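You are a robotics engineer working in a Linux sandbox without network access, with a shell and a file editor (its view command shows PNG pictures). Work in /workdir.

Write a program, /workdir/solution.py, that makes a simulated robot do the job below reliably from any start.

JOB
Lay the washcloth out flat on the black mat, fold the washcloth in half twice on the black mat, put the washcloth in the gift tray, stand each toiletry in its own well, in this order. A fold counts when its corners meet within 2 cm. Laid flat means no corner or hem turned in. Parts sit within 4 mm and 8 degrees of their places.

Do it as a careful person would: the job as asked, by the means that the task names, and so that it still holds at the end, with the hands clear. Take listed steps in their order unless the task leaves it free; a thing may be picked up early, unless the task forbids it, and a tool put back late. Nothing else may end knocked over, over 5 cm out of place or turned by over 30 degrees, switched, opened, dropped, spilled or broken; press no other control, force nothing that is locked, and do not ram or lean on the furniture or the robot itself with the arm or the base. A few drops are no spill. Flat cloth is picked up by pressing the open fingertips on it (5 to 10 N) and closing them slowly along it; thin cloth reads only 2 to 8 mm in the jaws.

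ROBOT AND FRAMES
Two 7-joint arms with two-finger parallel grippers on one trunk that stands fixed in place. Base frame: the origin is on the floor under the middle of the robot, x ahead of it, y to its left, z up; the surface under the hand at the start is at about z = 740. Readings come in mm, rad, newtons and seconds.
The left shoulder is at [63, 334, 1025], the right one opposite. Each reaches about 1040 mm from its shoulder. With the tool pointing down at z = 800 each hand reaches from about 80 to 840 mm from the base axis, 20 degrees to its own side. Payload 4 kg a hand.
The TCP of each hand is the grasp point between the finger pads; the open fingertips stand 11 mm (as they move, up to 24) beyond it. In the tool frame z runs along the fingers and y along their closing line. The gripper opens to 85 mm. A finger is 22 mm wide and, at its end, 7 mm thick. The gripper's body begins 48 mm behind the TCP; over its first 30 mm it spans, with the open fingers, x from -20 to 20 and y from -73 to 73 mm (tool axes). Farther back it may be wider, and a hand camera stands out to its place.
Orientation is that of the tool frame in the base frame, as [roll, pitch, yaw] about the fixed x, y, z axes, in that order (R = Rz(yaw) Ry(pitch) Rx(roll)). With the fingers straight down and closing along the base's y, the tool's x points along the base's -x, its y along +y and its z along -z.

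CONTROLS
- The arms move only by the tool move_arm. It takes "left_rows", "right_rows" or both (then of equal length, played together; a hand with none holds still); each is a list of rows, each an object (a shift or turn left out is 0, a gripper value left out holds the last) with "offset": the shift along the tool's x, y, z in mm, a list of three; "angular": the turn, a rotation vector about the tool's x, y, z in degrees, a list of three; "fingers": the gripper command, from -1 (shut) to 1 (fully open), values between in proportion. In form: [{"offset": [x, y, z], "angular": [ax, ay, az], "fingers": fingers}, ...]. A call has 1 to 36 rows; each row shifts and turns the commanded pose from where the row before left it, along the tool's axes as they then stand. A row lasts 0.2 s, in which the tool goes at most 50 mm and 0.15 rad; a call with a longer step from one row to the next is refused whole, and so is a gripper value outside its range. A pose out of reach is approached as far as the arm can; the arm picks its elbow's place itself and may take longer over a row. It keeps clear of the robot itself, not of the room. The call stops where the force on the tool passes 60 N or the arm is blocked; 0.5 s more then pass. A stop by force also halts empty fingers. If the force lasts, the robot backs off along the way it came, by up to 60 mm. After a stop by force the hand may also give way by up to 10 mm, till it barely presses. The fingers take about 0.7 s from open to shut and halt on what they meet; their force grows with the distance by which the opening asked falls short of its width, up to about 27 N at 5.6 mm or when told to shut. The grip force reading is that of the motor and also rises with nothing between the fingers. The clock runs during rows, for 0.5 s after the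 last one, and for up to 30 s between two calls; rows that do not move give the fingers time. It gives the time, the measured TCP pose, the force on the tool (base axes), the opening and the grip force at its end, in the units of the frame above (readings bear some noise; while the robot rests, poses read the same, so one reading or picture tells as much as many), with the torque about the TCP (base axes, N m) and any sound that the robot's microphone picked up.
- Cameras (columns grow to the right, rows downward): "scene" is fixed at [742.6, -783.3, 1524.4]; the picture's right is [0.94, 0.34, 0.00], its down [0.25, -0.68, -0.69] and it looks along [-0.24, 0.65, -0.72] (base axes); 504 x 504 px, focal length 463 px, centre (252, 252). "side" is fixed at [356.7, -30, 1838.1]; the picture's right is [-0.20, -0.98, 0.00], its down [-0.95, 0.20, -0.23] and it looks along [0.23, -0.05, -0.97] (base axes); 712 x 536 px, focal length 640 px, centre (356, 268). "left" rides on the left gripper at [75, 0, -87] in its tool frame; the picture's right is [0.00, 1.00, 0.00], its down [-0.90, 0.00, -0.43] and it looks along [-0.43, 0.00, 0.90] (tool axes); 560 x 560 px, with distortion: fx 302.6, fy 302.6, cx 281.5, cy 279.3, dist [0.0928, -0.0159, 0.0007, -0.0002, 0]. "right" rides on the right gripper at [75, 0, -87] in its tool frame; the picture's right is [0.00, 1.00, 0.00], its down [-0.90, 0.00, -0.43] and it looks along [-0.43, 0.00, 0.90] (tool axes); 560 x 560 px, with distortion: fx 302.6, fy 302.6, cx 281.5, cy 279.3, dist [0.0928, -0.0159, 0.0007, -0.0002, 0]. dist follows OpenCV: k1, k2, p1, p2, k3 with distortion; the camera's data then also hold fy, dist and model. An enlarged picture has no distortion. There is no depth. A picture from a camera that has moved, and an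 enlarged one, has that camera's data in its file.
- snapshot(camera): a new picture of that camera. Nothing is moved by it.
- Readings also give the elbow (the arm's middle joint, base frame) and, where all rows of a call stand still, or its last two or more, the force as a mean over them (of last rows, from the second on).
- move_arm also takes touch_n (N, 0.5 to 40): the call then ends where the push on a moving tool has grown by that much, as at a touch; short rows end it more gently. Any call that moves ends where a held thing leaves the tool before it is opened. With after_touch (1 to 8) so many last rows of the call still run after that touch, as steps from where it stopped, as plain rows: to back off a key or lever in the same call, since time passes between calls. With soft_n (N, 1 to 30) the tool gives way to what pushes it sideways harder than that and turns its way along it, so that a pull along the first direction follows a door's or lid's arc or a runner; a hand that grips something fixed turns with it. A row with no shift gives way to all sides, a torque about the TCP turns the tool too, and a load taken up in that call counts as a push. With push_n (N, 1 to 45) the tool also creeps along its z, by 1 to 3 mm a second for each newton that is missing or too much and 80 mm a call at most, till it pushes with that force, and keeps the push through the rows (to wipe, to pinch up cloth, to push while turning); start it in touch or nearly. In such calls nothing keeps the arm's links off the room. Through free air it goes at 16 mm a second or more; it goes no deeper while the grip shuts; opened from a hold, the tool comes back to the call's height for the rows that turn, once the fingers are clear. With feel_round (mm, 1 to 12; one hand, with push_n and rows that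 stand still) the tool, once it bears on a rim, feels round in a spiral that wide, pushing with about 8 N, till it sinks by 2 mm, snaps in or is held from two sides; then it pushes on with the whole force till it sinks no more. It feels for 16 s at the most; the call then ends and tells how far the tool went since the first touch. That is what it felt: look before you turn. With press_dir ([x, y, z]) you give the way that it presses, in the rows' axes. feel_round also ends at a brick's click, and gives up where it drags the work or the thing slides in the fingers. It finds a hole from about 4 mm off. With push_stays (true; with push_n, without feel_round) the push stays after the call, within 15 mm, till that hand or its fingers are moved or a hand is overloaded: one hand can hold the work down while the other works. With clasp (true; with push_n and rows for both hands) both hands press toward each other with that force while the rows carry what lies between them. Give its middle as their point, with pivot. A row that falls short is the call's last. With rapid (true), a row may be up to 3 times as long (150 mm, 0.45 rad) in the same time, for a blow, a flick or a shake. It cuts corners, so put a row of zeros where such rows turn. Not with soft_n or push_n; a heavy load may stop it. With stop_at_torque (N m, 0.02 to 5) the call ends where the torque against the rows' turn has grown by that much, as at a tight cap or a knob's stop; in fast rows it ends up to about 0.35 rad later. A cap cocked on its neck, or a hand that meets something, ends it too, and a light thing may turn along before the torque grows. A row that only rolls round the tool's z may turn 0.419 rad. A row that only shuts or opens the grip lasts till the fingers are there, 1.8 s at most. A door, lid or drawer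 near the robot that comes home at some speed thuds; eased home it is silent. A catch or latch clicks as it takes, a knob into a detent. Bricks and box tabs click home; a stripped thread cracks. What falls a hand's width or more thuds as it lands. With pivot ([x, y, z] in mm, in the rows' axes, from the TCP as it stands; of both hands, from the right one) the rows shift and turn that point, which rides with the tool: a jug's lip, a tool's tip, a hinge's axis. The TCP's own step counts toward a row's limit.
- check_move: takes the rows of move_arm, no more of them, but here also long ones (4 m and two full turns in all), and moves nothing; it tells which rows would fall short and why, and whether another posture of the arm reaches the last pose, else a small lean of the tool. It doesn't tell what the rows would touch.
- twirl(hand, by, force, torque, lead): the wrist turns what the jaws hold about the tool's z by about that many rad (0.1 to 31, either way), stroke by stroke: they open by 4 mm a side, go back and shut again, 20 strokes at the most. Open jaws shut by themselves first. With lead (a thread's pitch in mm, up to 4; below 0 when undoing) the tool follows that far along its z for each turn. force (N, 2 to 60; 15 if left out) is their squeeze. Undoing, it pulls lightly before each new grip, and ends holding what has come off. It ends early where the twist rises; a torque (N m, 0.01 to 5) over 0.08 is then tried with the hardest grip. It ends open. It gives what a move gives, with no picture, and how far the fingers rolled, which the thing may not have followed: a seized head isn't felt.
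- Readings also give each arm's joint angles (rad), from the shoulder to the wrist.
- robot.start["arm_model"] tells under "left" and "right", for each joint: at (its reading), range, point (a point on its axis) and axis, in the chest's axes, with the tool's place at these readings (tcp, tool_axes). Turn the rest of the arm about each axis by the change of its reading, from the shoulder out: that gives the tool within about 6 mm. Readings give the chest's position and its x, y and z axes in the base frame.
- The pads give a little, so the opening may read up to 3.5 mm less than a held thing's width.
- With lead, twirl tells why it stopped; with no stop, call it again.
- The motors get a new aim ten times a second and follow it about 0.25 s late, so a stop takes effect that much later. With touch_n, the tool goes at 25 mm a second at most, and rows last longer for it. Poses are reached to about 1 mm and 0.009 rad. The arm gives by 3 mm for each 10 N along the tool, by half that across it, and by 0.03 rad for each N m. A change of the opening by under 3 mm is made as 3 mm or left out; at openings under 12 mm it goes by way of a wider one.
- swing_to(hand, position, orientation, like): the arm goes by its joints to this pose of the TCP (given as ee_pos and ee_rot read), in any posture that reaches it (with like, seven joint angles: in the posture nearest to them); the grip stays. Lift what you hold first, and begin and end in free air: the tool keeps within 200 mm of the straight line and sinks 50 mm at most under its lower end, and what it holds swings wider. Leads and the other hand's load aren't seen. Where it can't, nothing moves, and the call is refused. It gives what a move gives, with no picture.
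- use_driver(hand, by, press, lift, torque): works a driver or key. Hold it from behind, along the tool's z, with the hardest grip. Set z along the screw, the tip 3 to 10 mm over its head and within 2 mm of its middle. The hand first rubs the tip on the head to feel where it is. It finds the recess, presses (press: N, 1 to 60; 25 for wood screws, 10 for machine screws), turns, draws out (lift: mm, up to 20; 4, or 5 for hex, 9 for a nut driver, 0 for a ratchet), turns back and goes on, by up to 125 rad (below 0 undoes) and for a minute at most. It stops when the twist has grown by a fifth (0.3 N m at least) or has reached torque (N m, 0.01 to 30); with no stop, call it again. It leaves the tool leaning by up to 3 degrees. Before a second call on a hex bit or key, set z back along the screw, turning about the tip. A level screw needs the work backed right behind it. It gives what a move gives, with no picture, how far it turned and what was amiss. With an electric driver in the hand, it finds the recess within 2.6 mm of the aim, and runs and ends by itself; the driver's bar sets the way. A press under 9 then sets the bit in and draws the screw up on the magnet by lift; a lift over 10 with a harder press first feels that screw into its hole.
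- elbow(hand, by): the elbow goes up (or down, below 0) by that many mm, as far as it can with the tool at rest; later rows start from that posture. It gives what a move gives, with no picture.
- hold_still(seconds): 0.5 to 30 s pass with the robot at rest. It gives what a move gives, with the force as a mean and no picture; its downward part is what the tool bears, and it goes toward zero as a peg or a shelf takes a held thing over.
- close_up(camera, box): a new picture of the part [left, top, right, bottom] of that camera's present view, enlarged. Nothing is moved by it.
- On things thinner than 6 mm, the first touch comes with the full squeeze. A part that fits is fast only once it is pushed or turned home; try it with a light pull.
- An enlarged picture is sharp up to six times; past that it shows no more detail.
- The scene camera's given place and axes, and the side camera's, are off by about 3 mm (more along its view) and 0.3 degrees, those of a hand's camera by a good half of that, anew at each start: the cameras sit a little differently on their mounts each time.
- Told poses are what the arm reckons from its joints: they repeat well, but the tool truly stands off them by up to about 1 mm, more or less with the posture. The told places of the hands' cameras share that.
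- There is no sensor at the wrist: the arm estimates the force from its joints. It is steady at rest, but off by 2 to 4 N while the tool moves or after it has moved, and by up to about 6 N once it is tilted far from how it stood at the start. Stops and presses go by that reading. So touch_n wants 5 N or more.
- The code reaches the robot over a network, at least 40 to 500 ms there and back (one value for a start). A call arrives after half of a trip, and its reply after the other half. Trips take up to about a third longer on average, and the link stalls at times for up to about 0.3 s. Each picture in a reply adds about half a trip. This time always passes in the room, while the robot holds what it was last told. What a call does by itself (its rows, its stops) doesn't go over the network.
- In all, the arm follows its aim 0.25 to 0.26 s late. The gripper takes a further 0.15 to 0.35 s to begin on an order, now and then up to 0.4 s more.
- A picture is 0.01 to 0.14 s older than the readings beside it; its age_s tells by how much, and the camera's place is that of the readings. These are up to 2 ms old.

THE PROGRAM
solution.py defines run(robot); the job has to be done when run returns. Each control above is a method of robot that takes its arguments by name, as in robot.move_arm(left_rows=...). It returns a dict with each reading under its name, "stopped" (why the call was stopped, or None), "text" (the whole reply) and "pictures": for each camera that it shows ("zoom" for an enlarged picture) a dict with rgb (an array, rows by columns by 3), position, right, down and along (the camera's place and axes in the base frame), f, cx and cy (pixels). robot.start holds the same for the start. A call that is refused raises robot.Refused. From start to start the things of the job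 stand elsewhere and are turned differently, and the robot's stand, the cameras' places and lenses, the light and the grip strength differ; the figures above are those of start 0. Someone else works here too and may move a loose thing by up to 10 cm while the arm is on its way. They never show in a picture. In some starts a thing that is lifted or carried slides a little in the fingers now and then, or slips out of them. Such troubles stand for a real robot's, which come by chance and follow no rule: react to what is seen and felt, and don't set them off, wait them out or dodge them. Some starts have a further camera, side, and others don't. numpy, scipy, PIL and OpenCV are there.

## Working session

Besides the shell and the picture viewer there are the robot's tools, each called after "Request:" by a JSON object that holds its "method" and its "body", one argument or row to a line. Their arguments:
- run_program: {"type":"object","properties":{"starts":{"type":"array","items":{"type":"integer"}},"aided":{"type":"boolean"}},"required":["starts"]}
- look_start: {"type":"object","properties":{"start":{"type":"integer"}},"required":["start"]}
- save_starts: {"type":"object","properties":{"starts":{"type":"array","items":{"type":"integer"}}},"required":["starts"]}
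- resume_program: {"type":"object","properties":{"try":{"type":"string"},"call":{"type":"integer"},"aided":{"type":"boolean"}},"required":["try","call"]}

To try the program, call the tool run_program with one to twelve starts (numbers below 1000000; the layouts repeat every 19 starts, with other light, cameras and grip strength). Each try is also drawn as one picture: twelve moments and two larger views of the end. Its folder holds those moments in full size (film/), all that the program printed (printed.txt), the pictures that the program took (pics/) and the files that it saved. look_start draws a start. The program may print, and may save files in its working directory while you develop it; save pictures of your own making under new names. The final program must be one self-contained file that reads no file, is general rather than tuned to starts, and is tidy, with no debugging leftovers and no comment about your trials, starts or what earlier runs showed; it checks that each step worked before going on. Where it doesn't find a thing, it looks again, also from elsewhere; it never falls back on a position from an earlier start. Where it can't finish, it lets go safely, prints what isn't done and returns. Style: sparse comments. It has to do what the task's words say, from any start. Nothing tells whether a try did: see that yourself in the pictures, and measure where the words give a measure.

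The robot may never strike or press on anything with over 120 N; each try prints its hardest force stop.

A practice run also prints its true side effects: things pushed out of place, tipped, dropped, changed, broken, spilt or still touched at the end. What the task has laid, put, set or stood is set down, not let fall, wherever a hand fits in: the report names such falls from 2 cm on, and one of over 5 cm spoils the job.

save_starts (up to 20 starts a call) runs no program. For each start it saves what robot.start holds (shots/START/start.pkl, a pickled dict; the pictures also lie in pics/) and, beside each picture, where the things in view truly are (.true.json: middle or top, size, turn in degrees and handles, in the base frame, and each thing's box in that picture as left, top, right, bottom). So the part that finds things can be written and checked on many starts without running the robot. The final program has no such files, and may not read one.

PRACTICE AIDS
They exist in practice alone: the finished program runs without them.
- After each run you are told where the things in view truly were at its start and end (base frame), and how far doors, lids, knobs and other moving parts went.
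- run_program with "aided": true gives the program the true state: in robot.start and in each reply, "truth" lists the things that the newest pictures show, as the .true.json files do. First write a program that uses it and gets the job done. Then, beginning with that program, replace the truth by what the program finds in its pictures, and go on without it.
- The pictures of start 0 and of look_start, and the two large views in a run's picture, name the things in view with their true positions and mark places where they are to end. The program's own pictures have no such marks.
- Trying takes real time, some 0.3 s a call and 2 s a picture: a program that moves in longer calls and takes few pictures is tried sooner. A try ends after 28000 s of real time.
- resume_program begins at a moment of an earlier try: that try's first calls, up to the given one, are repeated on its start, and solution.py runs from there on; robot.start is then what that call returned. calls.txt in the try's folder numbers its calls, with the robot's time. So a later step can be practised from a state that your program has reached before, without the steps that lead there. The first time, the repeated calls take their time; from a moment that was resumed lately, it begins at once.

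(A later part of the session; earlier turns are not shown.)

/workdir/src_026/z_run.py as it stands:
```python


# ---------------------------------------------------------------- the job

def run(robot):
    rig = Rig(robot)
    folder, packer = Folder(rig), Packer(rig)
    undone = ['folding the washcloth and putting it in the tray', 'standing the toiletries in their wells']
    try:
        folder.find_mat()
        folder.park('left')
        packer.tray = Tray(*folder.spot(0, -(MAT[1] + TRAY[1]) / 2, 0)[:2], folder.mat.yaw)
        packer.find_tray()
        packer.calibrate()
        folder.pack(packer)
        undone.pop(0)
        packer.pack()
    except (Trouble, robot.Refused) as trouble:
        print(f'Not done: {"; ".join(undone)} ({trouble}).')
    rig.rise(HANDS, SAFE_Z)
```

```bash
cd /workdir && cat src/a_motion.py src/z_run.py
```

```text
import copy
import functools
import itertools

import cv2
import numpy as np
from scipy import ndimage, optimize, spatial
from scipy.spatial.transform import Rotation as Rot

HANDS = ('left', 'right')
SIDE = {'left': 1.0, 'right': -1.0}
OTHER = {'left': 'right', 'right': 'left'}
UP = np.array([0.0, 0.0, 1.0])
UPPER_ARM, FOREARM, WRIST = 420.8, 314.4, 309.5
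OPEN = 85.0
TABLE = 740.0


class Trouble(Exception):
    """A step did not work."""


# ---------------------------------------------------------------- geometry

def vec(*a):
    return np.array(a, float)


def at(p, z):
    return vec(p[0], p[1], z)


def norm(v):
    return float(np.linalg.norm(v))


def unit(v):
    return np.asarray(v, float) / max(norm(v), 1e-9)


def heading(v):
    return float(np.degrees(np.arctan2(v[1], v[0])))


def toward(deg):
    return vec(np.cos(np.radians(deg)), np.sin(np.radians(deg)), 0)


def wrap(deg, period=360):
    return (deg + period / 2) % period - period / 2


def turn(axis, deg):
    return Rot.from_rotvec(unit(axis) * np.radians(deg)).as_matrix()


def down(yaw):
    """Fingers straight down, the camera on the side that `yaw` points to."""
    return turn(UP, yaw) @ np.diag([1.0, -1.0, -1.0])


def lean(R, way, deg):
    """Tips the tool so that the fingers point more along the level direction `way`."""
    return turn(np.cross(way, UP), deg) @ R


def tip_length(opening):
    """How far the fingertips stand beyond the TCP."""
    return np.sqrt(57.15 ** 2 - (opening / 2 - 6) ** 2) - 32.8


def tcp(tip, R, opening=0.0):
    return tip - tip_length(opening) * R[:, 2]


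def square(centre, half, yaw=0.0):
    return np.array([centre + toward(yaw + a) * half * np.sqrt(2) for a in (45, 135, 225, 315)])


def shoulder(hand):
    return vec(60, 332 * SIDE[hand], 1025)


def zyz(M):
    return (np.arctan2(M[1, 2], M[0, 2]), np.arccos(np.clip(M[2, 2], -1, 1)), np.arctan2(M[2, 1], -M[2, 0]))


def posture(hand, p, R):
    """Joint angles with the elbow up for a tool pose, or None if it is too far."""
    span = p - WRIST * R[:, 2] - shoulder(hand)
    d = norm(span)
    if not 250 < d < UPPER_ARM + FOREARM - 3:
        return None
    azimuth = np.arctan2(span[1], span[0])
    bend = np.arccos((d * d - UPPER_ARM ** 2 - FOREARM ** 2) / (2 * UPPER_ARM * FOREARM))
    upper = np.arccos(span[2] / d) - np.arctan2(FOREARM * np.sin(bend), UPPER_ARM + FOREARM * np.cos(bend))
    ca, sa, cf, sf = np.cos(azimuth), np.sin(azimuth), np.cos(upper + bend), np.sin(upper + bend)
    forearm = np.array([[ca * cf, -sa, ca * sf], [sa * cf, ca, sa * sf], [-sf, 0, cf]])
    a, b, c = zyz(forearm.T @ R * vec(-1, -1, 1))
    s = SIDE[hand]
    return vec(-s * azimuth, upper, 0, bend, s * a, b, s * c)


def ease(hand, p, R, roll=True):
    """Roughly the radians left to the nearest joint limit; below 0 the pose is to be avoided."""
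    q = posture(hand, p, R)
    if q is None:
        return -0.5 - abs(norm(p - WRIST * R[:, 2] - shoulder(hand)) - 500) / 500
    return min(q[1] + 0.1, q[3] - 0.3, 2.45 - q[3], 1.98 - q[5], q[5] * np.cos(q[4]) - 0.3, 2.7 - abs(q[6]) * roll)


def within_reach(hand, tip, R):
    """The pose with the shut fingertips at `tip`, leaned away from R no more than the arm needs."""
    outward = at(tip - shoulder(hand), 0)
    leans = {deg: lean(R, outward, deg) for deg in range(-40, 51, 2)}
    best = max(leans, key=lambda deg: min(0.06, ease(hand, tcp(tip, leans[deg]), leans[deg], False)) - abs(deg) / 2000)
    return tcp(tip, leans[best]), leans[best]


def gap(left, right):
    """Roughly the free space between the two arms with the hands at these poses."""
    places = [(0, 0, 0), (0, 35, -60), (0, -35, -60), (70, 0, -100), (0, 0, -130), (0, 0, -200), (0, 0, -WRIST)]
    radii = vec(15, 30, 30, 35, 48, 48, 65, 60, 60, 60)
    balls = []
    for hand, (p, R) in zip(HANDS, (left, right)):
        points = p + np.array(places) @ R.T
        elbow = (points[-1] + shoulder(hand)) / 2 + UP * 200
        balls.append(np.vstack([points, np.linspace(points[-1], elbow, 4)[1:]]))
    return (np.linalg.norm(balls[0][:, None] - balls[1], axis=2) - radii[:, None] - radii).min()


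def clearance(points, pose, opening, camera=True):
    """How far each point is from the hand at this pose."""
    w, tip = opening / 2, tip_length(opening)
    boxes = np.array([[(-11, w, -48), (11, w + 8, tip)], [(-13, w, -48), (13, w + 20, tip - 18)],
                      [(-20, w, -48), (20, w + 33, tip - 36)], [(-20, 0, -78), (20, 73, -48)],
                      [(-45, 0, -300), (45, 50, -78)]] + [[(45, 0, -128), (100, 50, -72)]] * camera)
    local = (points - pose[0]) @ pose[1]
    local[..., 1] = np.abs(local[..., 1])
    local = local[..., None, :]
    return np.linalg.norm(local - np.clip(local, boxes[:, 0], boxes[:, 1]), axis=-1).min(-1)


def between(a, b, step=35.0, spin=0.13, rows=1):
    """Poses (p, R, opening) along the straight way from pose a to pose b."""
    shift = b[0] - a[0]
    rotation = Rot.from_matrix(a[1].T @ b[1]).as_rotvec()
    n = max(rows, int(np.ceil(norm(shift) / step)), int(np.ceil(norm(rotation) / spin)))
    opening = b[2] if len(b) > 2 else None
    return [(a[0] + shift * k / n, a[1] @ Rot.from_rotvec(rotation * k / n).as_matrix(), opening)
            for k in range(1, n + 1)]


def rows_of(start, poses):
    """The rows for move_arm that lead from a pose through further ones."""
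    p, R = start
    rows = []
    for q, Q, opening in poses:
        row = {'offset': (R.T @ (q - p)).tolist(), 'angular': Rot.from_matrix(R.T @ Q).as_rotvec(degrees=True).tolist()}
        if opening is not None:
            row['fingers'] = float(np.clip(2 * opening / OPEN - 1, -1, 1))
        rows.append(row)
        p, R = q, Q
    return rows


# ---------------------------------------------------------------- pictures

class View:
    """A picture with its camera."""

    def __init__(self, picture):
        self.rgb = picture['rgb']
        self.origin = np.array(picture['position'], float)
        self.axes = np.array([unit(picture[k]) for k in ('right', 'down', 'along')])
        self.focal = vec(picture['f'], picture.get('fy', picture['f']))
        self.centre = vec(picture['cx'], picture['cy']) - 0.5
        self.dist = np.array(picture.get('dist', np.zeros(5)), float)
        self.size = vec(self.rgb.shape[1], self.rgb.shape[0])

    def adjusted(self, error):
        """The same picture with its camera shifted (mm) and turned (degrees) along its own axes."""
        view = copy.copy(self)
        view.origin = self.origin + error[:3] @ self.axes
        view.axes = Rot.from_rotvec(error[3:], degrees=True).as_matrix() @ self.axes
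        return view

    def distort(self, xy):
        k1, k2, p1, p2, k3 = self.dist
        x, y = xy[..., 0], xy[..., 1]
        r = np.minimum(x * x + y * y, 2.5)
        gain = 1 + r * (k1 + r * (k2 + r * k3))
        return np.stack([x * gain + 2 * p1 * x * y + p2 * (r + 2 * x * x),
                         y * gain + 2 * p2 * x * y + p1 * (r + 2 * y * y)], -1)

    def project(self, points):
        c = (np.asarray(points, float) - self.origin) @ self.axes.T
        return self.distort(np.clip(c[..., :2] / np.maximum(c[..., 2:], 1e-3), -9, 9)) * self.focal + self.centre

    def rays(self, pixels):
        seen = (np.asarray(pixels, float) - self.centre) / self.focal
        xy = seen.copy()
        for _ in range(10):
            xy += seen - self.distort(xy)
        return np.concatenate([xy, np.ones_like(xy[..., :1])], -1) @ self.axes

    def on_plane(self, pixels, z):
        d = self.rays(pixels)
        return self.origin + d * ((z - self.origin[2]) / np.minimum(d[..., 2:], -1e-3))

    def inside(self, pixels, margin=0):
        return np.all((pixels >= margin) & (pixels <= self.size - 1 - margin), -1)

    def sample(self, image, points):
        """Values of `image`, laid out like this picture, at a grid of places in the room."""
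        uv = self.project(points).astype(np.float32)
        return cv2.remap(image, uv[..., 0], uv[..., 1], cv2.INTER_LINEAR)


# ---------------------------------------------------------------- the robot

class Rig:
    """Moves in base-frame poses and keeps the latest readings."""

    def __init__(self, robot):
        self.robot = robot
        self.state = dict(robot.start)
        pictures = robot.start.get('pictures') or {}
        self.mounts = {hand: (View(pictures[hand]), *self.pose(hand)) for hand in HANDS if hand in pictures}
        self.errors = {hand: (np.zeros(6), np.zeros(3)) for hand in HANDS}

    def call(self, name, **arguments):
        try:
            reply = getattr(self.robot, name)(**arguments)
        except self.robot.Refused as refusal:
            raise Trouble(f'{name} was refused: {refusal}')
        self.state.update(reply)
        note(self, name, reply)  # DEV
        return reply

    def pose(self, hand):
        return (np.array(self.state[hand + '_ee_pos'], float),
                Rot.from_euler('xyz', self.state[hand + '_ee_rot']).as_matrix())

    def tip(self, hand):
        p, R = self.pose(hand)
        return p + tip_length(0) * R[:, 2]

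    def width(self, hand):
        return self.state[hand + '_width']

    def force(self, hand):
        return np.array(self.state[hand + '_force'], float)

    def play(self, paths, **options):
        """Runs each hand's list of poses; False if the move was stopped or fell short."""
        n = max(len(path) for path in paths.values())
        paths = {hand: path + path[-1:] * (n - len(path)) for hand, path in paths.items()}
        for first in range(0, max(1, n - 1), 35):
            part = {hand: path[first:first + 36] for hand, path in paths.items()}
            reply = self.call('move_arm', **{h + '_rows': rows_of(self.pose(h), part[h]) for h in part}, **options)
            log_miss(self, part)  # DEV
            if reply['stopped'] or any(norm(self.pose(h)[0] - part[h][-1][0]) > 12 for h in part):
                return False
        return True

    def move(self, goals, step=35.0, **options):
        """Takes each hand straight through its list of poses, the hands keeping time with each other."""
        last = {hand: self.pose(hand) for hand in goals}
        paths = {hand: [] for hand in goals}
        for stage in zip(*goals.values()):
            n = max(len(between(last[hand], goal, step)) for hand, goal in zip(goals, stage))
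            for hand, goal in zip(goals, stage):
                paths[hand] += between(last[hand], goal, step, rows=n)
                last[hand] = goal
        return self.play(paths, **options)

    def go(self, hand, p, R=None, opening=None, step=35.0, **options):
        return self.move({hand: [(p, self.pose(hand)[1] if R is None else R, opening)]}, step, **options)

    def fingers(self, hands, opening):
        self.call('move_arm', **{hand + '_rows': [{'fingers': 2 * opening / OPEN - 1}] for hand in hands})

    def route(self, hand, p, R, opening, step=45.0):
        """A straight way that turns the wrist the way round that its last joint allows."""
        start, S = self.pose(hand)
        axis = np.cross(S[:, 2], R[:, 2])
        tilt = unit(axis) * np.arctan2(norm(axis), S[:, 2] @ R[:, 2])
        rest = (Rot.from_rotvec(tilt).as_matrix() @ S).T @ R
        wanted = self.roll_to(hand, p, R)
        roll = wanted + wrap(np.arctan2(rest[1, 0], rest[0, 0]) - wanted, 2 * np.pi)
        n = max(1, int(np.ceil(norm(p - start) / step)), int(np.ceil(np.hypot(roll, norm(tilt)) / 0.145)))
        return [(start + (p - start) * s,
                 Rot.from_rotvec(tilt * s).as_matrix() @ S @ Rot.from_rotvec(UP * roll * s).as_matrix(), opening)
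                for s in np.arange(1, n + 1) / n]

    def roll_to(self, hand, p, R):
        q = posture(hand, p, R)
        return 0.0 if q is None else SIDE[hand] * (q[6] - self.state[hand + '_joint angles'][6])

    def swing(self, hand, p, R):
        """Goes by the joints, which also brings a cramped arm back to its usual posture."""
        like = posture(hand, p, R)
        try:
            return like is not None and not self.call(
                'swing_to', hand=hand, position=p.tolist(), like=like.tolist(),
                orientation=Rot.from_matrix(R).as_euler('xyz').tolist())['stopped']
        except Trouble:
            log('swing refused')  # DEV
            return False

    def travel(self, goals, opening=None):
        """Takes hands through free air to their poses."""
        for _ in range(2):
            if self.play({hand: self.route(hand, *goal, opening) for hand, goal in goals.items()}):
                break
            if self.state['stopped']:
                return False
        for hand, (p, R) in goals.items():
            q = self.state[hand + '_joint angles']
            cramped = q[5] < 0 or max(abs(q[0]), abs(q[2])) > 2.2 or norm(self.pose(hand)[0] - p) > 12
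            if cramped and opening and min(p[2], self.pose(hand)[0][2]) > TABLE + 160:
                self.swing(hand, p, R)
        return all(norm(self.pose(hand)[0] - p) < 12 for hand, (p, R) in goals.items())

    def rise(self, hands, z):
        low = {hand: self.pose(hand) for hand in hands if self.pose(hand)[0][2] < z - 5}
        if low:
            self.move({hand: [(at(p, z), R)] for hand, (p, R) in low.items()})

    def corrected(self, hand, picture):
        on_mount, in_room = self.errors[hand]
        view = View(picture).adjusted(on_mount)
        view.origin -= in_room
        keep(self, hand, view)  # DEV
        return view

    def snap(self, hand):
        return self.corrected(hand, self.call('snapshot', camera=hand)['pictures'][hand])

    def camera(self, hand, p, R):
        """The hand's camera as it stands at this pose of the tool."""
        if hand not in self.mounts:
            self.mounts[hand] = (self.snap(hand), *self.pose(hand))
        known, q, Q = self.mounts[hand]
        view = copy.copy(known)
        view.origin = p + R @ Q.T @ (known.origin - q)
        view.axes = known.axes @ Q @ R.T
        return view

    def zoom(self, hand, points):
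        """An enlarged picture, by the hand's camera, of these points."""
        view = self.camera(hand, *self.pose(hand))
        uv = view.project(points)
        half = int(np.clip((uv.max(0) - uv.min(0)).max() / 2, 40, view.size.min() / 2))
        centre = np.clip((uv.max(0) + uv.min(0)) / 2, half, view.size - half).astype(int)
        box = [int(v) for v in (*(centre - half), *(centre + half))]
        return self.corrected(hand, self.call('close_up', camera=hand, box=box)['pictures']['zoom'])

    def unhidden(self, hand, view, points):
        """Which of the points this hand leaves in sight."""
        rays = points - view.origin
        rays /= np.linalg.norm(rays, axis=1, keepdims=True)
        depths = norm(self.pose(hand)[0] - view.origin) * np.linspace(0.4, 1.4, 40)
        steps = view.origin + rays[:, None] * depths[:, None]
        return clearance(steps, self.pose(hand), self.width(hand), False).min(1) > 3

    def calibrate(self, hand, poses, sight):
        """Learns the camera's errors; `sight` gives the site in a view and which of its edge points show."""
        sightings, reached = [], []
        for pose in poses:
            self.travel({hand: pose}, OPEN)
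            view = self.snap(hand)
            site, shown = sight(view)
            if site is None:
                return False
            sightings.append((view, site, shown))
            reached.append(self.pose(hand))
        on_mount = mount_error(sightings)
        if on_mount is None:
            return False
        offsets = np.concatenate([view.origin - p for (view, _, _), (p, _) in zip(sightings, reached)])
        in_room = np.linalg.lstsq(np.vstack([np.c_[R, np.eye(3, 2)] for _, R in reached]), offsets, rcond=None)[0][3:]
        log('INROOM', in_room)  # DEV
        self.errors[hand] = on_mount, at(in_room, 0)
        return True

    def vantage(self, hand, target, eye, yaws=(0, 90, -90, 180)):
        """A pose from which the camera, at or near `eye`, sees the target clear of the fingers."""
        mount = self.camera(hand, np.zeros(3), np.eye(3)).origin
        home = unit(at(shoulder(hand) - eye, 0))
        choices = []
        for yaw, pull in itertools.product(yaws, (0, 40, -40, 80, -80, 120, 170, 230, 300)):
            place = eye + home * pull
            ray, wanted = down(yaw) @ unit(vec(-0.14, 0, 1)), unit(target - place)
            axis = np.cross(ray, wanted)
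            R = turn(axis, np.degrees(np.arcsin(norm(axis)))) @ down(yaw)
            p = place - R @ mount
            choices.append((5 * min(0.12, ease(hand, p, R)) - abs(pull) / 800 - abs(self.roll_to(hand, p, R)) / 15, p, R))
        return max(choices, key=lambda choice: choice[0])[1:]


# ---------------------------------------------------------------- the job

def run(robot):
    rig = Rig(robot)
    packer = Packer(rig)
    folder = Folder(rig, packer)
    undone = ['folding the washcloth and putting it in the tray', 'standing the toiletries in their wells']
    try:
        folder.find_mat()
        folder.park('left')
        packer.tray = Tray(*folder.spot(0, -(MAT[1] + TRAY[1]) / 2, 0)[:2], folder.mat.yaw)
        packer.find_tray()
        packer.calibrate()
        if not folder.pack():
            print('Not done: the corners of the folded washcloth are more than 2 cm apart.')
        undone.pop(0)
        packer.pack()
    except Trouble as trouble:
        print(f'Not done: {"; ".join(undone)} ({trouble}).')
    rig.rise(HANDS, SAFE_Z)
```

```bash
cd /workdir && cat src/c_trayvis.py; grep -n "mount_error" -B28 -A16 src/e_cloth.py src/f_items.py | cut -d- -f3- | head -120
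```

```text
# ---------------------------------------------------------------- seeing the tray

TRAY = vec(270, 210)
TRAY_TOP = TABLE + 36
TRAY_FLOOR = TABLE + 6
WELL_FLOOR = TABLE + 18
WELL_ROW = 91.7
COMPARTMENT = -40.0
WELLS = {'toner bottle': (79.9, 17), 'cream jar': (30.9, 22), 'soap carton': (-14.2, (25, 13)),
         'serum bottle': (-51.3, 13.5), 'balm stick': (-85.3, 10)}


def ring(size, z, x=0.0, y=0.0, pitch=3.0):
    """Points round a level circle (a radius) or rectangle (two half sides), and their outward normals."""
    if np.isscalar(size):
        normals = np.array([toward(a) for a in np.linspace(0, 360, max(24, int(6.3 * size / pitch)), endpoint=False)])
        return normals * size + vec(x, y, z), normals
    points, normals = [], []
    for a in (0, 90, 180, 270):
        out, along = toward(a) * at(size, 0), toward(a + 90) * at(size, 0)
        for s in np.linspace(-1, 1, int(2 * norm(along) / pitch) + 2):
            points.append(out + s * along)
            normals.append(toward(a))
    return np.array(points) + vec(x, y, z), np.array(normals)


def tray_edges():
    """The edges of the tray's top face in the tray's own frame, with normals that point off that face."""
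    holes = [ring((88, 97), TRAY_TOP, COMPARTMENT, pitch=6)]
    holes += [ring(size, TRAY_TOP - 1, WELL_ROW, y) for y, size in WELLS.values()]
    points, normals = ring(TRAY / 2, TRAY_TOP, pitch=6)
    return np.vstack([points] + [p for p, _ in holes]), np.vstack([normals] + [-n for _, n in holes])


class Site:
    """Where a thing with known edges is. The edges' normals point from their light side to the dark."""

    EDGES = NORMALS = None

    def __init__(self, x, y, yaw):
        self.centre, self.yaw, self.R = vec(x, y, 0), yaw, turn(UP, yaw)

    def spot(self, x, y, z):
        return self.centre + self.R @ vec(x, y, z)

    def local(self, points):
        return (points - self.centre) @ self.R

    def edges(self):
        return self.centre + self.EDGES @ self.R.T, self.NORMALS @ self.R.T

    def moved(self, x, y, yaw):
        return type(self)(self.centre[0] + x, self.centre[1] + y, self.yaw + yaw)


class Tray(Site):
    EDGES, NORMALS = tray_edges()


class Mat(Site):
    EDGES, NORMALS = ring(MAT / 2, MAT_TOP, pitch=6) * vec(1, -1)[:, None, None]


def search_tray(view, near, reach):
    """The best match for the tray's edges within `reach` of the tray `near`."""
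    cell, half = 2.5, 70
    steps = np.arange(-half - int(reach / cell), half + int(reach / cell) + 1) * cell
    grid = near.centre + np.stack(np.broadcast_arrays(steps[:, None], steps, TRAY_TOP), -1)
    light = np.log(view.sample(cv2.GaussianBlur(view.rgb[..., 1].astype(np.float32), (0, 0), 1), grid) + 10)
    slope = np.dstack([ndimage.gaussian_filter(light, 1, order) for order in ((1, 0), (0, 1))])
    slope *= view.inside(view.project(grid), 10)[..., None] / (np.linalg.norm(slope, axis=2, keepdims=True) + 0.02)
    found = []
    for yaw in near.yaw + np.arange(-36, 37, 2):
        points, normals = Tray(0, 0, yaw).edges()
        pattern = np.zeros((2 * half + 1, 2 * half + 1, 2), np.float32)
        np.add.at(pattern, tuple(np.round(points[:, :2].T / cell).astype(int) + half), -normals[:, :2])
        match = cv2.matchTemplate(slope, pattern, cv2.TM_CCORR)
        i, j = np.unravel_index(match.argmax(), match.shape)
        found.append((match.max(), *grid[i + half, j + half, :2], yaw))
    return Tray(*max(found)[1:])


def trace_edges(view, site, shown, reach):
    """Which of the shown edge points have an edge in the picture within `reach`, and its pixels."""
    points, normals = site.edges()
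    wall = ((view.origin - points) * normals).sum(1) / (view.origin[2] - TRAY_TOP) * (TRAY_TOP - TABLE)
    grazed = (wall > 0) & (wall < reach + 1) & (points[:, 2] == TRAY_TOP)
    index = np.flatnonzero(shown & ~grazed & view.inside(view.project(points), 10))
    if not len(index):
        return index, np.zeros((0, 2)), 0.0
    offsets = np.arange(-reach - 2, reach + 2, 0.1)
    lines = points[index, None] + offsets[:, None] * normals[index, None]
    light = view.sample(cv2.GaussianBlur(view.rgb[..., 1].astype(np.float32), (0, 0), 0.8), lines)
    fall = -ndimage.gaussian_filter1d(light, 4, order=1)
    best = 20 + fall[:, 20:-20].argmax(1)
    rows = np.arange(len(index))
    good = (light[rows, best - 18] > 1.05 * light[rows, best + 18] + 2) & (np.abs(offsets[best]) < reach - 0.2)
    return index[good], view.project(lines[rows, best])[good], good.mean()


def edge_errors(view, site, index, pixels):
    points, normals = (part[index] for part in site.edges())
    return ((view.on_plane(pixels, points[:, 2:]) - points) * normals).sum(1)


def fit_site(view, site, shown, off=5):
    """The site moved onto its edges in the picture, or None if too few of them are there."""
    for reach in (off, 2.5):
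        index, pixels, share = trace_edges(view, site, shown, reach)
        if len(index) < 40:
            return None
        fit = optimize.least_squares(lambda v: np.r_[edge_errors(view, site.moved(*v), index, pixels), 0.1 * v],
                                     np.zeros(3), loss='soft_l1', f_scale=0.3)
        site = site.moved(*fit.x)
    log('TRAY', site.centre[:2], site.yaw, len(index), share, np.mean(np.abs(fit.fun) < 1.5), np.median(np.abs(fit.fun)))  # DEV
    return site if share * np.mean(np.abs(fit.fun) < 1.5) > 0.5 else None


def mount_error(sightings):
    """How the camera sits off its told place, from views of a site taken with the hand turned several ways."""
    traces = [trace_edges(view, site, shown, 3)[:2] for view, site, shown in sightings]
    site = sightings[0][1]

    def misses(v):
        return np.concatenate([edge_errors(view.adjusted(v[3:]), site.moved(*v[:3]), *trace)
                               for (view, _, _), trace in zip(sightings, traces)])

    def errors(v):
        # The views cannot tell a roll of the camera from a turn of the site, so the roll is held back hardest.
        miss = misses(v)
        return np.r_[miss / (1 + (miss / 0.6) ** 2) ** 0.25, v[3:] * vec(0.5, 0.5, 0.5, 6, 6, 25)]

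    best = optimize.least_squares(errors, np.zeros(9)).x
    log('MOUNT', str(np.round(best[3:], 2).tolist()), site.moved(*best[:3]).centre, site.moved(*best[:3]).yaw, np.median(np.abs(misses(best))))  # DEV
    return best[3:] if np.median(np.abs(misses(best))) < 0.4 and norm(best[3:6]) < 10 and norm(best[6:]) < 1 else None


def colour_cast(view, tray):
    """The chroma of the grey table beside the tray."""
    places = [[tray.spot(x, y, TABLE) for x in range(-120, 180, 10)] for y in range(-240, -130, 10)]
    return np.median(chroma(view.sample(cv2.blur(view.rgb.astype(np.float32), (5, 5)), places)), (1, 2))
```

```bash
cd /workdir && cat src/e_cloth.py
```

```text
# ---------------------------------------------------------------- handling the cloth

JAWS = 55.0
BITE = 49.0
SPAN = CLOTH - 46
SAFE_Z = TABLE + 170
FOLD_TOLERANCE = 20.0


class Pinch:
    """A hold on the cloth. The inner finger lands on `spot`, and `way` leads from the outer finger to it.

    With no layers given, both fingers land on the cloth, either side of the spot, and take a tuck of its top.
    """

    def __init__(self, hand, spot, way, sign, jaws=JAWS, layers=1):
        self.hand, self.way, self.sign, self.jaws, self.layers = hand, way, sign, jaws, layers
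        self.step, self.steepest = {0: (0, 0), 1: (2, 20), 2: (8, 20), 4: (17, 20)}[layers]
        self.spot = at(spot, MAT_TOP + self.step + 1)
        leans = {deg: lean(self.tool(way), toward(way + 90), deg) for deg in range(-36, 37, 4)}
        eases = {}
        for deg, self.R in leans.items():
            eases[deg] = min(0.1, ease(hand, *self.above(0)), ease(hand, *self.above(90, jaws))) - abs(deg) / 300
        best = max(eases, key=eases.get)
        self.R, self.ease = leans[best], eases[best]
        self.mark, self.spot = self.spot, self.spot + toward(way + 90) * np.clip(best / 2.5, -7, 7)

    def tool(self, way):
        return down(way + 90 * self.sign)

    def twist(self):
        """Roughly how far the wrist's last joint is from the middle of its range."""
        return wrap(heading(self.R[:, 0]) - heading(self.spot - shoulder(self.hand)))

    def above(self, height, opening=None):
        """The pose, raised by `height`, with the inner fingertip on the cloth and the outer one on the mat."""
        opening = 6.0 * self.layers if opening is None else opening
        R = lean(self.R, toward(self.way), min(self.steepest, 57 * self.step / (opening + 7)))
        back = self.sign * R[:, 1] * opening / 2 if self.layers else 0
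        return tcp(self.spot + UP * height - back, R, opening), R

    def closing(self):
        openings = np.arange(self.jaws - 4, max(14, 5 * self.layers), -4)
        poses = [(*self.above(0, w), w) for w in openings] + [(*self.above(0, openings[-1] - 8), 0)] * 3
        return rows_of(self.above(0, self.jaws), poses)

    def pose(self, tip, way, slope=0.0, slope_way=0.0):
        return within_reach(self.hand, tip, lean(self.tool(way), toward(slope_way), slope))


def pinches_at(hand, spot, way, jaws=JAWS, layers=1):
    """The pinch with the hand either way round, the easier first."""
    both = [Pinch(hand, spot, way, sign, jaws, layers) for sign in (1, -1)]
    return sorted(both, key=lambda g: abs(g.twist()) / 3000 - g.ease)


def corner_pinches(hand, corner):
    return pinches_at(hand, corner.point + corner.inward * BITE, heading(corner.inward))


class Cloth:
    """Looks at the washcloth, takes hold of it and lays it out flat."""

    def __init__(self, rig, finder):
        self.rig, self.finder = rig, finder
        self.mat = None

    def spot(self, x, y, z=0.0):
        return self.mat.spot(x, y, CLOTH_TOP + z)

    def berth(self, x, y, z):
        """A spot relative to where on the mat the flat cloth is easiest to reach."""
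        return self.spot(x + np.clip((630 - self.mat.centre[0]) / 3, -3, 15), y - 14, z)

    def on_mat(self, points, margin):
        return np.all(np.abs(self.mat.local(points)[..., :2]) < MAT / 2 - margin)

    def parked(self, hand):
        y = self.mat.centre[1]
        p = vec(470, max(y + 300, 420) if hand == 'left' else y - 380, TABLE + 230)
        yaw = max(range(-180, 180, 15), key=lambda a: min(0.1, ease(hand, p, down(a)))
                  - abs(self.rig.roll_to(hand, p, down(a))) / 50)
        return p, down(yaw)

    def park(self, hand):
        if norm(self.rig.pose(hand)[0] - self.parked(hand)[0]) > 15:
            self.rig.rise([hand], SAFE_Z)
            self.rig.travel({hand: self.parked(hand)}, OPEN)

    def find_mat(self):
        rig = self.rig
        rig.rise(HANDS, SAFE_Z)
        for x, y in ((510, 160), (450, 300), (600, 0), (450, -150)):
            self.mat = Mat(x, y, 0)
            for _ in range(3):
                rig.travel({'left': rig.vantage('left', self.spot(0, 0), self.spot(-40, 0, 555)),
                            'right': self.parked('right')}, OPEN)
                box = mat_box(rig.snap('left'))
                log('MAT', box)  # DEV
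                if box is None or box[1].min() < 150:
                    break
                self.mat = Mat(*box[0][:2], box[2])
                if np.abs(np.sort(box[1]) - MAT).max() < 14:
                    return self.calibrate()
        raise Trouble('the mat was not found')

    def calibrate(self):
        def sight(view):
            points = self.mat.edges()[0]
            shown, cloth = self.rig.unhidden('left', view, points), pink_mask(view)
            if cloth is not None:
                shown &= view.sample(cv2.dilate(np.uint8(cloth), None, iterations=6), points[None])[0] == 0
            mat = fit_site(view, self.mat, shown, 10)
            self.mat = mat or self.mat
            return mat, shown

        self.rig.calibrate('left', [self.rig.vantage('left', self.spot(0, 0), self.spot(0, 0, height), [self.mat.yaw + yaw])
                                    for yaw, height in ((90, 420), (0, 300), (-90, 420))], sight)

    def view(self, hand, target, half=215.0):
        """A picture from above of all within `half` of the target."""
        rig = self.rig
        eye = target + UP * max(250, 2.05 * half + 30)
        goals = {hand: rig.vantage(hand, target, eye, self.mat.yaw + vec(0, 90, -90, 180))}
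        if not self.holds(OTHER[hand]):
            goals[OTHER[hand]] = self.parked(OTHER[hand])
        rig.rise(goals, SAFE_Z)
        rig.travel(goals, OPEN)
        return rig.zoom(hand, square(target, half, self.mat.yaw))

    def find(self):
        """A hand that sees the whole cloth, its view, and the cloth's outline."""
        for hand, x, y in (('left', 0, 0), ('right', -40, -300), ('left', 0, 250), ('right', 0, -600)):
            target = self.spot(x, y)
            for _ in range(3):
                view = self.view(hand, target)
                outline = cloth_outline(view, CLOTH_TOP)
                if outline is None or area(outline) < 4000:
                    break
                if view.inside(view.project(outline), 4).all():
                    return hand, view, outline
                target = box_round(outline)[0]
        raise Trouble('the washcloth was not found')

    def corners(self, hand, first, target, half=215.0):
        """Takes a second picture beside the first, to tell corners lying on the mat from folds."""
        p, R = self.rig.pose(hand)
        swings = [turn(toward(angle + 90), 14) for angle in (0, 180, 90 * SIDE[hand])]
        poses = [(target + swing @ (p - target), swing @ R) for swing in swings]
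        self.rig.travel({hand: max(poses, key=lambda pose: min(0.1, ease(hand, *pose)) - pose[0][0] / 1e4)})
        found = lying_corners([first, self.rig.zoom(hand, square(target, half, self.mat.yaw))], CLOTH_TOP)
        log_corners(self.rig, found)  # DEV
        return [corner for corner in found if corner.score > 15]

    def room(self, g):
        """How far the open hand stays from the tray in taking this pinch."""
        return clearance(self.finder.tray.edges()[0], g.above(0, g.jaws), g.jaws).min()

    def holds(self, hand):
        return 1.0 < self.rig.width(hand) < 29

    def pinch(self, pinches, outline, slack=30.0):
        """Presses the open fingertips down and sweeps the outer one up to the inner one."""
        rig = self.rig
        hands = [g.hand for g in pinches]
        if not rig.travel({g.hand: g.above(90, g.jaws) for g in pinches}, pinches[0].jaws):
            raise Trouble('the cloth is out of reach')
        for g in pinches:
            distances = np.linalg.norm((outline - g.spot + toward(g.way) * g.jaws * 0.9 * bool(g.layers))[:, :2], axis=1)
            edge = outline[np.argmin(distances)]
            view = rig.zoom(g.hand, square(edge, 60, g.way))
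            now = cloth_outline(view, edge[2])
            if now is None or np.linalg.norm(now - edge, axis=1).min() > slack:
                raise Trouble('the cloth is no longer where it was seen')
        rig.move({g.hand: [g.above(45 if g.layers else 70, g.jaws)] for g in pinches}, 25)
        rig.move({g.hand: [g.above(5, g.jaws)] for g in pinches}, touch_n=6)
        for _ in range(4):
            rig.call('move_arm', **{hand + '_rows': [{}] * 4 for hand in hands}, push_n=7)
            if all(rig.force(hand)[2] > 3 for hand in hands):
                break
        rig.call('move_arm', **{g.hand + '_rows': g.closing() for g in pinches}, push_n=7)
        rig.move({hand: [(rig.pose(hand)[0] + UP * 14, rig.pose(hand)[1])] for hand in hands}, 7)
        if not all(map(self.holds, hands)):
            raise Trouble('the fingers missed the cloth')

    def carry(self, paths, step=15.0):
        """Moves the holding hands through their poses, and checks that the cloth came along."""
        self.rig.move(paths, step)
        if not all(map(self.holds, paths)):
            raise Trouble('the cloth slipped out of the fingers')
        if any(norm(self.rig.pose(hand)[0] - path[-1][0]) > 45 for hand, path in paths.items()):
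            raise Trouble('the arm could not carry the cloth there')

    def release(self, ways, opening=30.0, away=60.0):
        """Opens the hands and draws each out of the cloth in its given direction."""
        rig = self.rig
        rig.fingers(ways, opening)
        rig.move({hand: [within_reach(hand, rig.tip(hand) + toward(way) * away + UP * z, rig.pose(hand)[1]) for z in (2, 90)]
                  for hand, way in ways.items()}, 15)

    def let_down(self):
        """Lays whatever is held on the mat and lets go."""
        rig = self.rig
        held = list(filter(self.holds, HANDS))
        if held:
            x, y, z = self.mat.local(np.mean([rig.tip(hand) for hand in held], 0))
            shift = self.spot(*np.clip((x, y), -110, 110)) - self.spot(x, y)
            if z > TABLE + 50:
                rig.move({hand: [within_reach(hand, at(rig.tip(hand) + shift, level), rig.pose(hand)[1])
                                 for level in (max(z, TABLE + 80), TABLE + 50)] for hand in held}, 15)
        rig.fingers(HANDS, JAWS)
        rig.rise(HANDS, SAFE_Z)

    def edge_pose(self, g, hang_way, span, x, z, swing):
        """One hand's pose in holding an edge stretched across the mat; `swing` turns it toward the robot."""
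        side = SIDE[g.hand]
        return g.pose(self.berth(x, side * span / 2, z), hang_way + 45 * side * swing,
                      35, self.mat.yaw - side * (90 - 45 * swing))

    def pair(self, options, hanging=True):
        """The best of the options for both hands: its merit, the pinches, and their `way` once the cloth hangs."""
        best = []
        for pinches in itertools.product(*options):
            across = heading(pinches[0].spot - pinches[1].spot)
            body = sum(np.sin(np.radians(g.way - across)) * len(choices) ** 2 for g, choices in zip(pinches, options))
            way = self.mat.yaw + 180 * (body > 0)
            merit = (sum(g.ease - abs(self.rig.roll_to(g.hand, *g.above(0))) / 100 for g in pinches)
                     - any(self.room(g) < 1 and not self.holds(g.hand) for g in pinches)
                     + min(0, gap(*(g.above(0, g.jaws) for g in pinches)) - 20) / 60)
            if hanging:
                merit += min(min(0.15, ease(g.hand, *self.edge_pose(g, way, SPAN, *place)))
                             for g in pinches for place in ((120, 200, 0), (-105, 0, 1)))
                merit -= sum(max(0, abs(g.twist() + wrap(way - g.way)) - 130) for g in pinches) / 30
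            best.append((merit, pinches, way))
        log('PAIR', *[b[0] for b in best], gap(*(g.above(0, g.jaws) for g in max(best, key=lambda b: b[0])[1])))  # DEV
        return max(best, key=lambda choice: choice[0])

    def spread(self, pinches, way, span):
        """Lifts the cloth by two neighbouring corners, draws it just taut and trails it onto the mat."""
        rig = self.rig

        def edge(width, *places):
            return {g.hand: [self.edge_pose(g, way, width, *place) for place in places] for g in pinches}

        left, right = map(rig.tip, HANDS)
        centre, across = (left + right) / 2, left - right
        top, slack = self.berth(60, 0, CLOTH + 10), span - 30
        paths = {}
        for g in pinches:
            side, path = SIDE[g.hand], []
            for s, rise in ((0, 0.5), (0.25, 0.8), (0.5, 1), (0.75, 1)):
                angle = heading(across) + s * wrap(self.mat.yaw + 90 - heading(across))
                reach = min(slack, norm(across) * (1 - rise) + slack * rise) / 2
                tip = at(centre + (top - centre) * s, CLOTH_TOP + (CLOTH + 10) * rise) + toward(angle) * side * reach
                path.append(g.pose(tip, g.way + s * wrap(way - g.way), 35 * s, angle + 90 + 90 * side))
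            paths[g.hand] = path + [self.edge_pose(g, way, slack, 60, CLOTH + 10, 0)]
        self.carry(paths, 30)
        rig.move(edge(span, (60, CLOTH + 10, 0)), 1.5, touch_n=9)
        if rig.state['stopped']:
            span = max(slack, norm(rig.tip('left') - rig.tip('right')) - 3)
        log('RESULT taut', int(span), int(slack + 30), rig.force('left'))  # DEV
        self.carry(edge(span, (175, CLOTH - 15, 0)), 30)
        self.carry(edge(span, (150, 220, 0), (20, 115, 0.4), (-77, 22, 1), (-105, 10, 1)), 22)
        self.release({hand: self.mat.yaw + 135 * SIDE[hand] for hand in HANDS})

    def trail(self, g):
        """Lifts the held cloth till it hangs free, and draws it out across the mat."""
        rig, hand = self.rig, g.hand
        way = 225 if hand == 'left' else 45
        self.carry({hand: [within_reach(hand, at(rig.tip(hand), TABLE + 410), rig.pose(hand)[1])]}, 20)
        R = max((g.tool(self.mat.yaw + way + a) for a in (0, 180)), key=lambda R: R[:, 0] @ (self.spot(0, 0) - shoulder(hand)))
        poses = [within_reach(hand, self.spot(*toward(way)[:2] * along, z), R) for along, z in ((-130, 400), (-130, 300), (160, 25))]
        rig.travel({hand: poses[0]})
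        self.carry({hand: poses[1:]}, 22)
        self.release({hand: self.mat.yaw + way}, JAWS, 30)

    def shake_out(self, outline, spot):
        """Takes the cloth by a tuck of its top layer, so that its folds fall open."""
        hand = 'left' if self.mat.local(spot)[1] > -MAT[1] / 2 else 'right'
        g = max((pinches_at(hand, spot, heading(middle(outline) - spot) + a, 45, 0)[0] for a in (90, 45, 135, 0)),
                key=lambda g: min(3, self.room(g)))
        self.park(OTHER[hand])
        self.pinch([g], outline)
        self.trail(g)

    def draw_out(self, outline, g):
        """Draws one corner out of the heap, and spreads the cloth if the next corner shows at the end of its edge."""
        hand, other = g.hand, OTHER[g.hand]
        self.park(other)
        self.pinch([g], outline)
        g.spot = self.spot(*np.clip(self.mat.local(g.spot - toward(g.way) * 135)[:2], (-230, -270), (180, 230)))
        self.carry({hand: [g.pose(g.mark + UP * 60, g.way), g.pose(g.spot + UP * 70, g.way)]}, 22)
        target = g.spot + toward(g.way) * 210
        view = self.view(other, target, 170)
        for second in self.corners(other, view, target, 170):
            if (195 < norm(second.point - g.spot) < CLOTH and second.score > 30 and max(second.lengths) > 150
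                    and second.sides[np.argmax(second.lengths)] @ unit(g.spot - second.point) > 0.9):
                merit, pinches, way = self.pair([[g] if h == hand else corner_pinches(h, second) for h in HANDS])
                if merit > -0.5:
                    self.pinch([pinches[HANDS.index(other)]], cloth_outline(view, CLOTH_TOP))
                    return self.spread(pinches, way, SPAN)
        log('RESULT no neighbour')  # DEV
        self.park(other)
        self.trail(g)

    def open_out(self, hand, view, outline, attempt, misses):
        """Does the most promising of the moves that open the cloth further; after a miss, the next kind."""
        if self.on_mat(middle(outline), 40) and not looks_folded(outline) and misses % 3 < 2:
            corners = self.corners(hand, view, box_round(outline)[0])
            plans = []
            for worth, *ends in side_pairs(outline, corners + blunt_corners(outline, corners))[:5]:
                ends.sort(key=lambda c: -c.point[1])
                merit, pinches, way = self.pair([corner_pinches(h, c) for h, c in zip(HANDS, ends)])
                span = SPAN if worth > 100 else min(SPAN, norm(pinches[0].mark - pinches[1].mark) + 20)
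                if merit > -0.5 and (worth > 100 or attempt % 4 or not corners):
                    plans.append((worth + 60 * merit, pinches, way, span))
            if plans and misses % 3 == 0:
                _, pinches, way, span = max(plans, key=lambda plan: plan[0])
                log('RESULT plan %d span %d' % (_, span))  # DEV
                self.pinch(pinches, outline)
                return self.spread(pinches, way, span)
            for corner in corners:
                g = corner_pinches('left' if corner.inward[1] < 0 else 'right', corner)[0]
                if self.room(g) > 1:
                    return self.draw_out(outline, g)
        self.shake_out(outline, well_inside(outline, self.mat.yaw + 135 + 100 * (attempt // 2)))

    def stroke(self, strokes, height):
        """Draws the cloth along under the shut fingertips; `strokes` gives each hand's spot and shift."""
        rig, paths = self.rig, {}
        for hand, (spot, shift) in strokes.items():
            tip = at(spot, height)
            R = max((down(self.mat.yaw + a * SIDE[hand]) for a in (0, 90, 180, 270)[:5 - len(strokes)]),
                    key=lambda R: 9 * min(0, ease(hand, *within_reach(hand, tip, R))) - abs(rig.roll_to(hand, tip, R)))
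            paths[hand] = [within_reach(hand, tip + move, R) for move in (UP * 70, UP * 15, 0, shift, shift, shift + UP * 12)]
        if rig.travel({hand: path[0] for hand, path in paths.items()}, 0):
            rig.move({hand: path[1:2] for hand, path in paths.items()}, 20)
            rig.move({hand: path[2:] for hand, path in paths.items()}, 4, touch_n=14)
        rig.rise(strokes, SAFE_Z)

    def brush(self, outline):
        """Brushes the near hem open, just above the cloth, from the inside out."""
        frame = Site(0, 0, box_round(outline)[2])
        x, y, _ = frame.local(outline).T
        hem = x.max() - CLOTH
        strokes = {}
        for hand, side in SIDE.items():
            edge = side * (side * y[x < hem + 120]).max()
            strokes[hand] = frame.spot(hem + 105, edge - side * 32, 0), frame.spot(-110, side * 18, 0)
        self.stroke(strokes, MAT_TOP + 7)

    def lay_flat(self):
        """Returns the outline and the corners of the cloth once it lies flat on the mat."""
        misses = 0
        for attempt in range(16):
            hand, view, outline = self.find()
            flat_result(self.rig, 'round%d' % attempt); cv2.imwrite('round_%03d.jpg' % _N[0], view.rgb[..., ::-1])  # DEV
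            if not flat_corners(outline) and area(outline) > 0.78 * CLOTH ** 2 and self.on_mat(outline, 1):
                self.brush(outline)
                hand, view, outline = self.find()
                flat_result(self.rig, 'brushed'); cv2.imwrite('round_%03d.jpg' % _N[0], view.rgb[..., ::-1])  # DEV
            corners = flat_corners(outline)
            if corners and self.on_mat(outline, 1):
                yaw = box_round(outline)[2]
                self.stroke({h: (c.point + c.inward * 23, toward(yaw + 122 * SIDE[h]) * 22)
                             for h, c in zip(HANDS, corners[1:3])}, MAT_TOP + 2)
                hand, view, outline = self.find()
                corners = flat_corners(outline)
                flat_result(self.rig, 'smooth')  # DEV
                if corners and self.on_mat(outline, -5):
                    return outline, corners
            try:
                self.open_out(hand, view, outline, attempt, misses)
                misses = 0
            except Trouble as trouble:
                log('TROUBLE', trouble)  # DEV
                misses += 1
                self.let_down()
        raise Trouble('the washcloth could not be laid flat')


class Folder(Cloth):
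    """Folds the flat washcloth twice and puts it in the tray."""

    # The second fold pushes the inner sheet out to the left at one end; leading it a little evens that out.
    LEADS = (5.0, 13.0)

    def outline(self, hand, target, half):
        outline = cloth_outline(self.view(hand, target, half), target[2])
        if outline is None or not looks_folded(outline):
            raise Trouble('the washcloth does not lie neatly folded')
        return outline

    def layers(self, hand, near, way):
        """Looks down on stacked corners; gives the top one, and the corner of a square round them all."""
        view = self.view(hand, near - toward(way) * 15, 85)
        outline = cloth_outline(view, near[2] - 3)
        if outline is None:
            raise Trouble('the cloth is no longer where it was seen')
        outer = at(outer_corner(outline, way), near[2])
        top = top_corner(view, outer, way)
        log_layers(self.rig, view, top, outer, way)  # DEV
        return outer if top is None else top, outer

    def first_fold(self, outline, corners):
        """Takes the two far corners over to the near ones."""
        yaw = box_round(outline)[2]
        ahead, left = toward(yaw), toward(yaw + 90)
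        options = []
        for hand, corner in zip(HANDS, corners[::3]):
            spot = corner.point - ahead * BITE - left * SIDE[hand] * 24
            slants = [pinches_at(hand, spot, yaw + 180 + slant) for slant in (0, -8, 8, -16, 16, -24, 24)]
            options.append(max(slants, key=lambda both: min(both[0].ease, -0.05)))
        pinches = self.pair(options, False)[1]
        self.pinch(pinches, outline, 12)
        paths = {}
        for g, corner, lead in zip(pinches, corners[1:3], self.LEADS):
            span = at(corner.point + ahead * (BITE + 4) + left * (lead - SIDE[g.hand] * 24) - g.mark, 0)
            paths[g.hand] = [g.pose(g.spot + span * s + UP * z, g.way, slope, yaw) for s, z, slope in (
                (0.12, 42, -8), (0.3, 72, -8), (0.5, 85, 0), (0.7, 74, 10), (0.88, 48, 25), (1, 16, 35))]
        self.carry(paths)
        self.release({hand: yaw + 180 for hand in HANDS})

    def true_up(self, bottom, way, lead):
        """Strokes a top corner of the doubled cloth onto the one below it."""
        bottom = at(bottom, MAT_TOP + 15)
        for strokes in range(4):
            top = self.layers('left', bottom, way)[0]
            miss = bottom + lead - top
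            if not 4 < norm(miss) < 45 or strokes == 3:
                break
            self.stroke({'left': (top - toward(way) * 28, miss + unit(miss))}, MAT_TOP + 9)
        if norm(top - bottom) > FOLD_TOLERANCE:
            raise Trouble('the corners of the first fold do not meet')

    def second_fold(self, left_end, right_end):
        """Takes the right end of the doubled cloth over to its left end, given its lower corners."""
        left = unit(left_end - right_end)
        way = heading(left)
        outline = self.outline('left', at((left_end + right_end) / 2 + toward(way - 90) * CLOTH / 4, MAT_TOP + 10), 180)
        stack(self.rig, 'f1', way - 90)  # DEV
        edge = outline[np.argmin(np.linalg.norm(outline - right_end - toward(way - 90) * 60, axis=1))]
        g = pinches_at('left', edge + left * 52, way, 60, 2)[0]
        self.pinch([g], outline, 12)
        span = left * ((left_end + right_end - 2 * g.mark) @ left + 13.5) + toward(way - 90) * 2
        self.carry({'left': [g.pose(g.spot + span * s + UP * z, way, slope, way + 180) for s, z, slope in (
            (0.12, 38, -20), (0.3, 62, -10), (0.5, 74, 0), (0.7, 68, 15), (0.88, 48, 28), (1, 22, 35))]})
        self.release({'left': way}, 40, 75)

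    def measure(self, hand, outline):
        """The top corner of the twice folded cloth, the shift that would centre it, and the spread of all four."""
        yaw = box_round(outline)[2]
        ahead, left = toward(yaw), toward(yaw + 90)
        top, outer = self.layers(hand, outer_corner(outline, yaw + 135) + UP * 9, yaw + 135)
        # The bottom corner may be hidden, but it lies a known length from each crease.
        jut = 2 * (top - outer_corner(outline, yaw + 225)) @ left - (CLOTH - 14)
        lag = (outer_corner(outline, yaw + 45) - top) @ ahead - (CLOTH / 2 - 4)
        bottom = top - left * jut + ahead * lag
        spread = spatial.distance.pdist([top, outer, bottom]).max()
        stack(self.rig, 'f2 %s seen %d jut %d lag %d' % (hand, spread, jut, lag), yaw)  # DEV
        return top, ahead * 0.7 * ((outer - top) @ ahead + 7) - left * (jut + 2), spread

    def fold(self):
        """Lays the cloth flat and folds it twice; returns its outline and how far apart its corners lie."""
        outline, corners = self.lay_flat()
        order_corners(self.rig)  # DEV
        ends = [corner.point for corner in corners[1:3]]
        left = unit(ends[0] - ends[1])
        yaw = heading(left) - 90
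        self.first_fold(outline, corners)
        stack(self.rig, 'f1raw', yaw)  # DEV
        for end, way, lead in zip(ends, (135, 225), self.LEADS):
            self.true_up(end, yaw + way, left * lead)
        self.second_fold(*ends)
        for strokes in range(4):
            outline = self.outline('left', at(ends[0] + toward(yaw - 45) * 100, MAT_TOP + 14), 120)
            top, miss, spread = self.measure('left', outline)
            if not 5 < norm(miss) < 35 or strokes == 3:
                return outline, spread
            log('RESULT stroke', miss[:2])  # DEV
            self.stroke({'left': (top - toward(yaw + 135) * 32, miss)}, MAT_TOP + 16)

    def put_in(self, outline):
        """Takes the folded cloth by its last crease and trails it over the rim into the tray."""
        rig, finder = self.rig, self.finder
        centre, sides, yaw = box_round(outline)
        back = sides[1] / 2 - 44
        self.park('left')
        finder.find_tray()
        g = pinches_at('right', centre - toward(yaw + 90) * back - toward(yaw) * 10, yaw + 90, 56, 4)[0]
        self.pinch([g], outline, 12)
        stack(self.rig, 'pinched', yaw)  # DEV

        def over(y, z, tilt):
            tray = finder.tray
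            return g.pose(tray.spot(COMPARTMENT - 6, y - back + 4, TRAY_FLOOR + z), tray.yaw + 90, tilt, tray.yaw + 90)

        lifts = [g.pose(g.spot + toward(g.way) * y + UP * z, g.way, tilt, g.way) for y, z, tilt in ((-5, 28, -3.3), (-30, 48, -15))]
        self.carry({'right': lifts + [over(190, 64, -15), over(100, 62, -15)]}, 12)
        rig.travel({'left': rig.vantage('left', finder.tray.spot(40, 0, TRAY_TOP), finder.tray.spot(130, 400, TABLE + 430), [90])})
        finder.follow_tray(rig.snap('left'))
        self.carry({'right': [over(40, 56, -15), over(5, 42, -11.5), over(0, 26, -8)]}, 10)
        rig.fingers(['right'], 36)
        rig.go('right', rig.pose('right')[0] + UP * 50 - finder.tray.R[:, 1] * 12, step=8)

    def check_in_tray(self):
        """Returns how far apart the corners of the cloth in the tray are."""
        view = self.view('right', self.finder.tray.spot(COMPARTMENT / 2, 0, TRAY_TOP), 160)
        self.finder.follow_tray(view)
        outline = cloth_outline(view, TRAY_FLOOR + 14)
        if outline is None or not looks_folded(outline) or np.any(
                np.abs(self.finder.tray.local(outline)[:, :2] - (COMPARTMENT, 0)) > (90, 99)):
            raise Trouble('the washcloth does not lie folded in the tray')
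        return self.measure('right', outline)[2]

    def pack(self):
        """Does the cloth's part of the job, afresh where the folds come out badly; True if the corners meet."""
        for tries_left in reversed(range(5)):
            try:
                outline, spread = self.fold()
                if spread < FOLD_TOLERANCE - 1 or not tries_left:
                    self.put_in(outline)
                    spread = self.check_in_tray()
                    if spread < FOLD_TOLERANCE - tries_left / 2 or not tries_left:
                        return spread < FOLD_TOLERANCE
            except Trouble as trouble:
                log('TROUBLE', trouble)  # DEV
                self.let_down()
                if not tries_left:
                    raise
```

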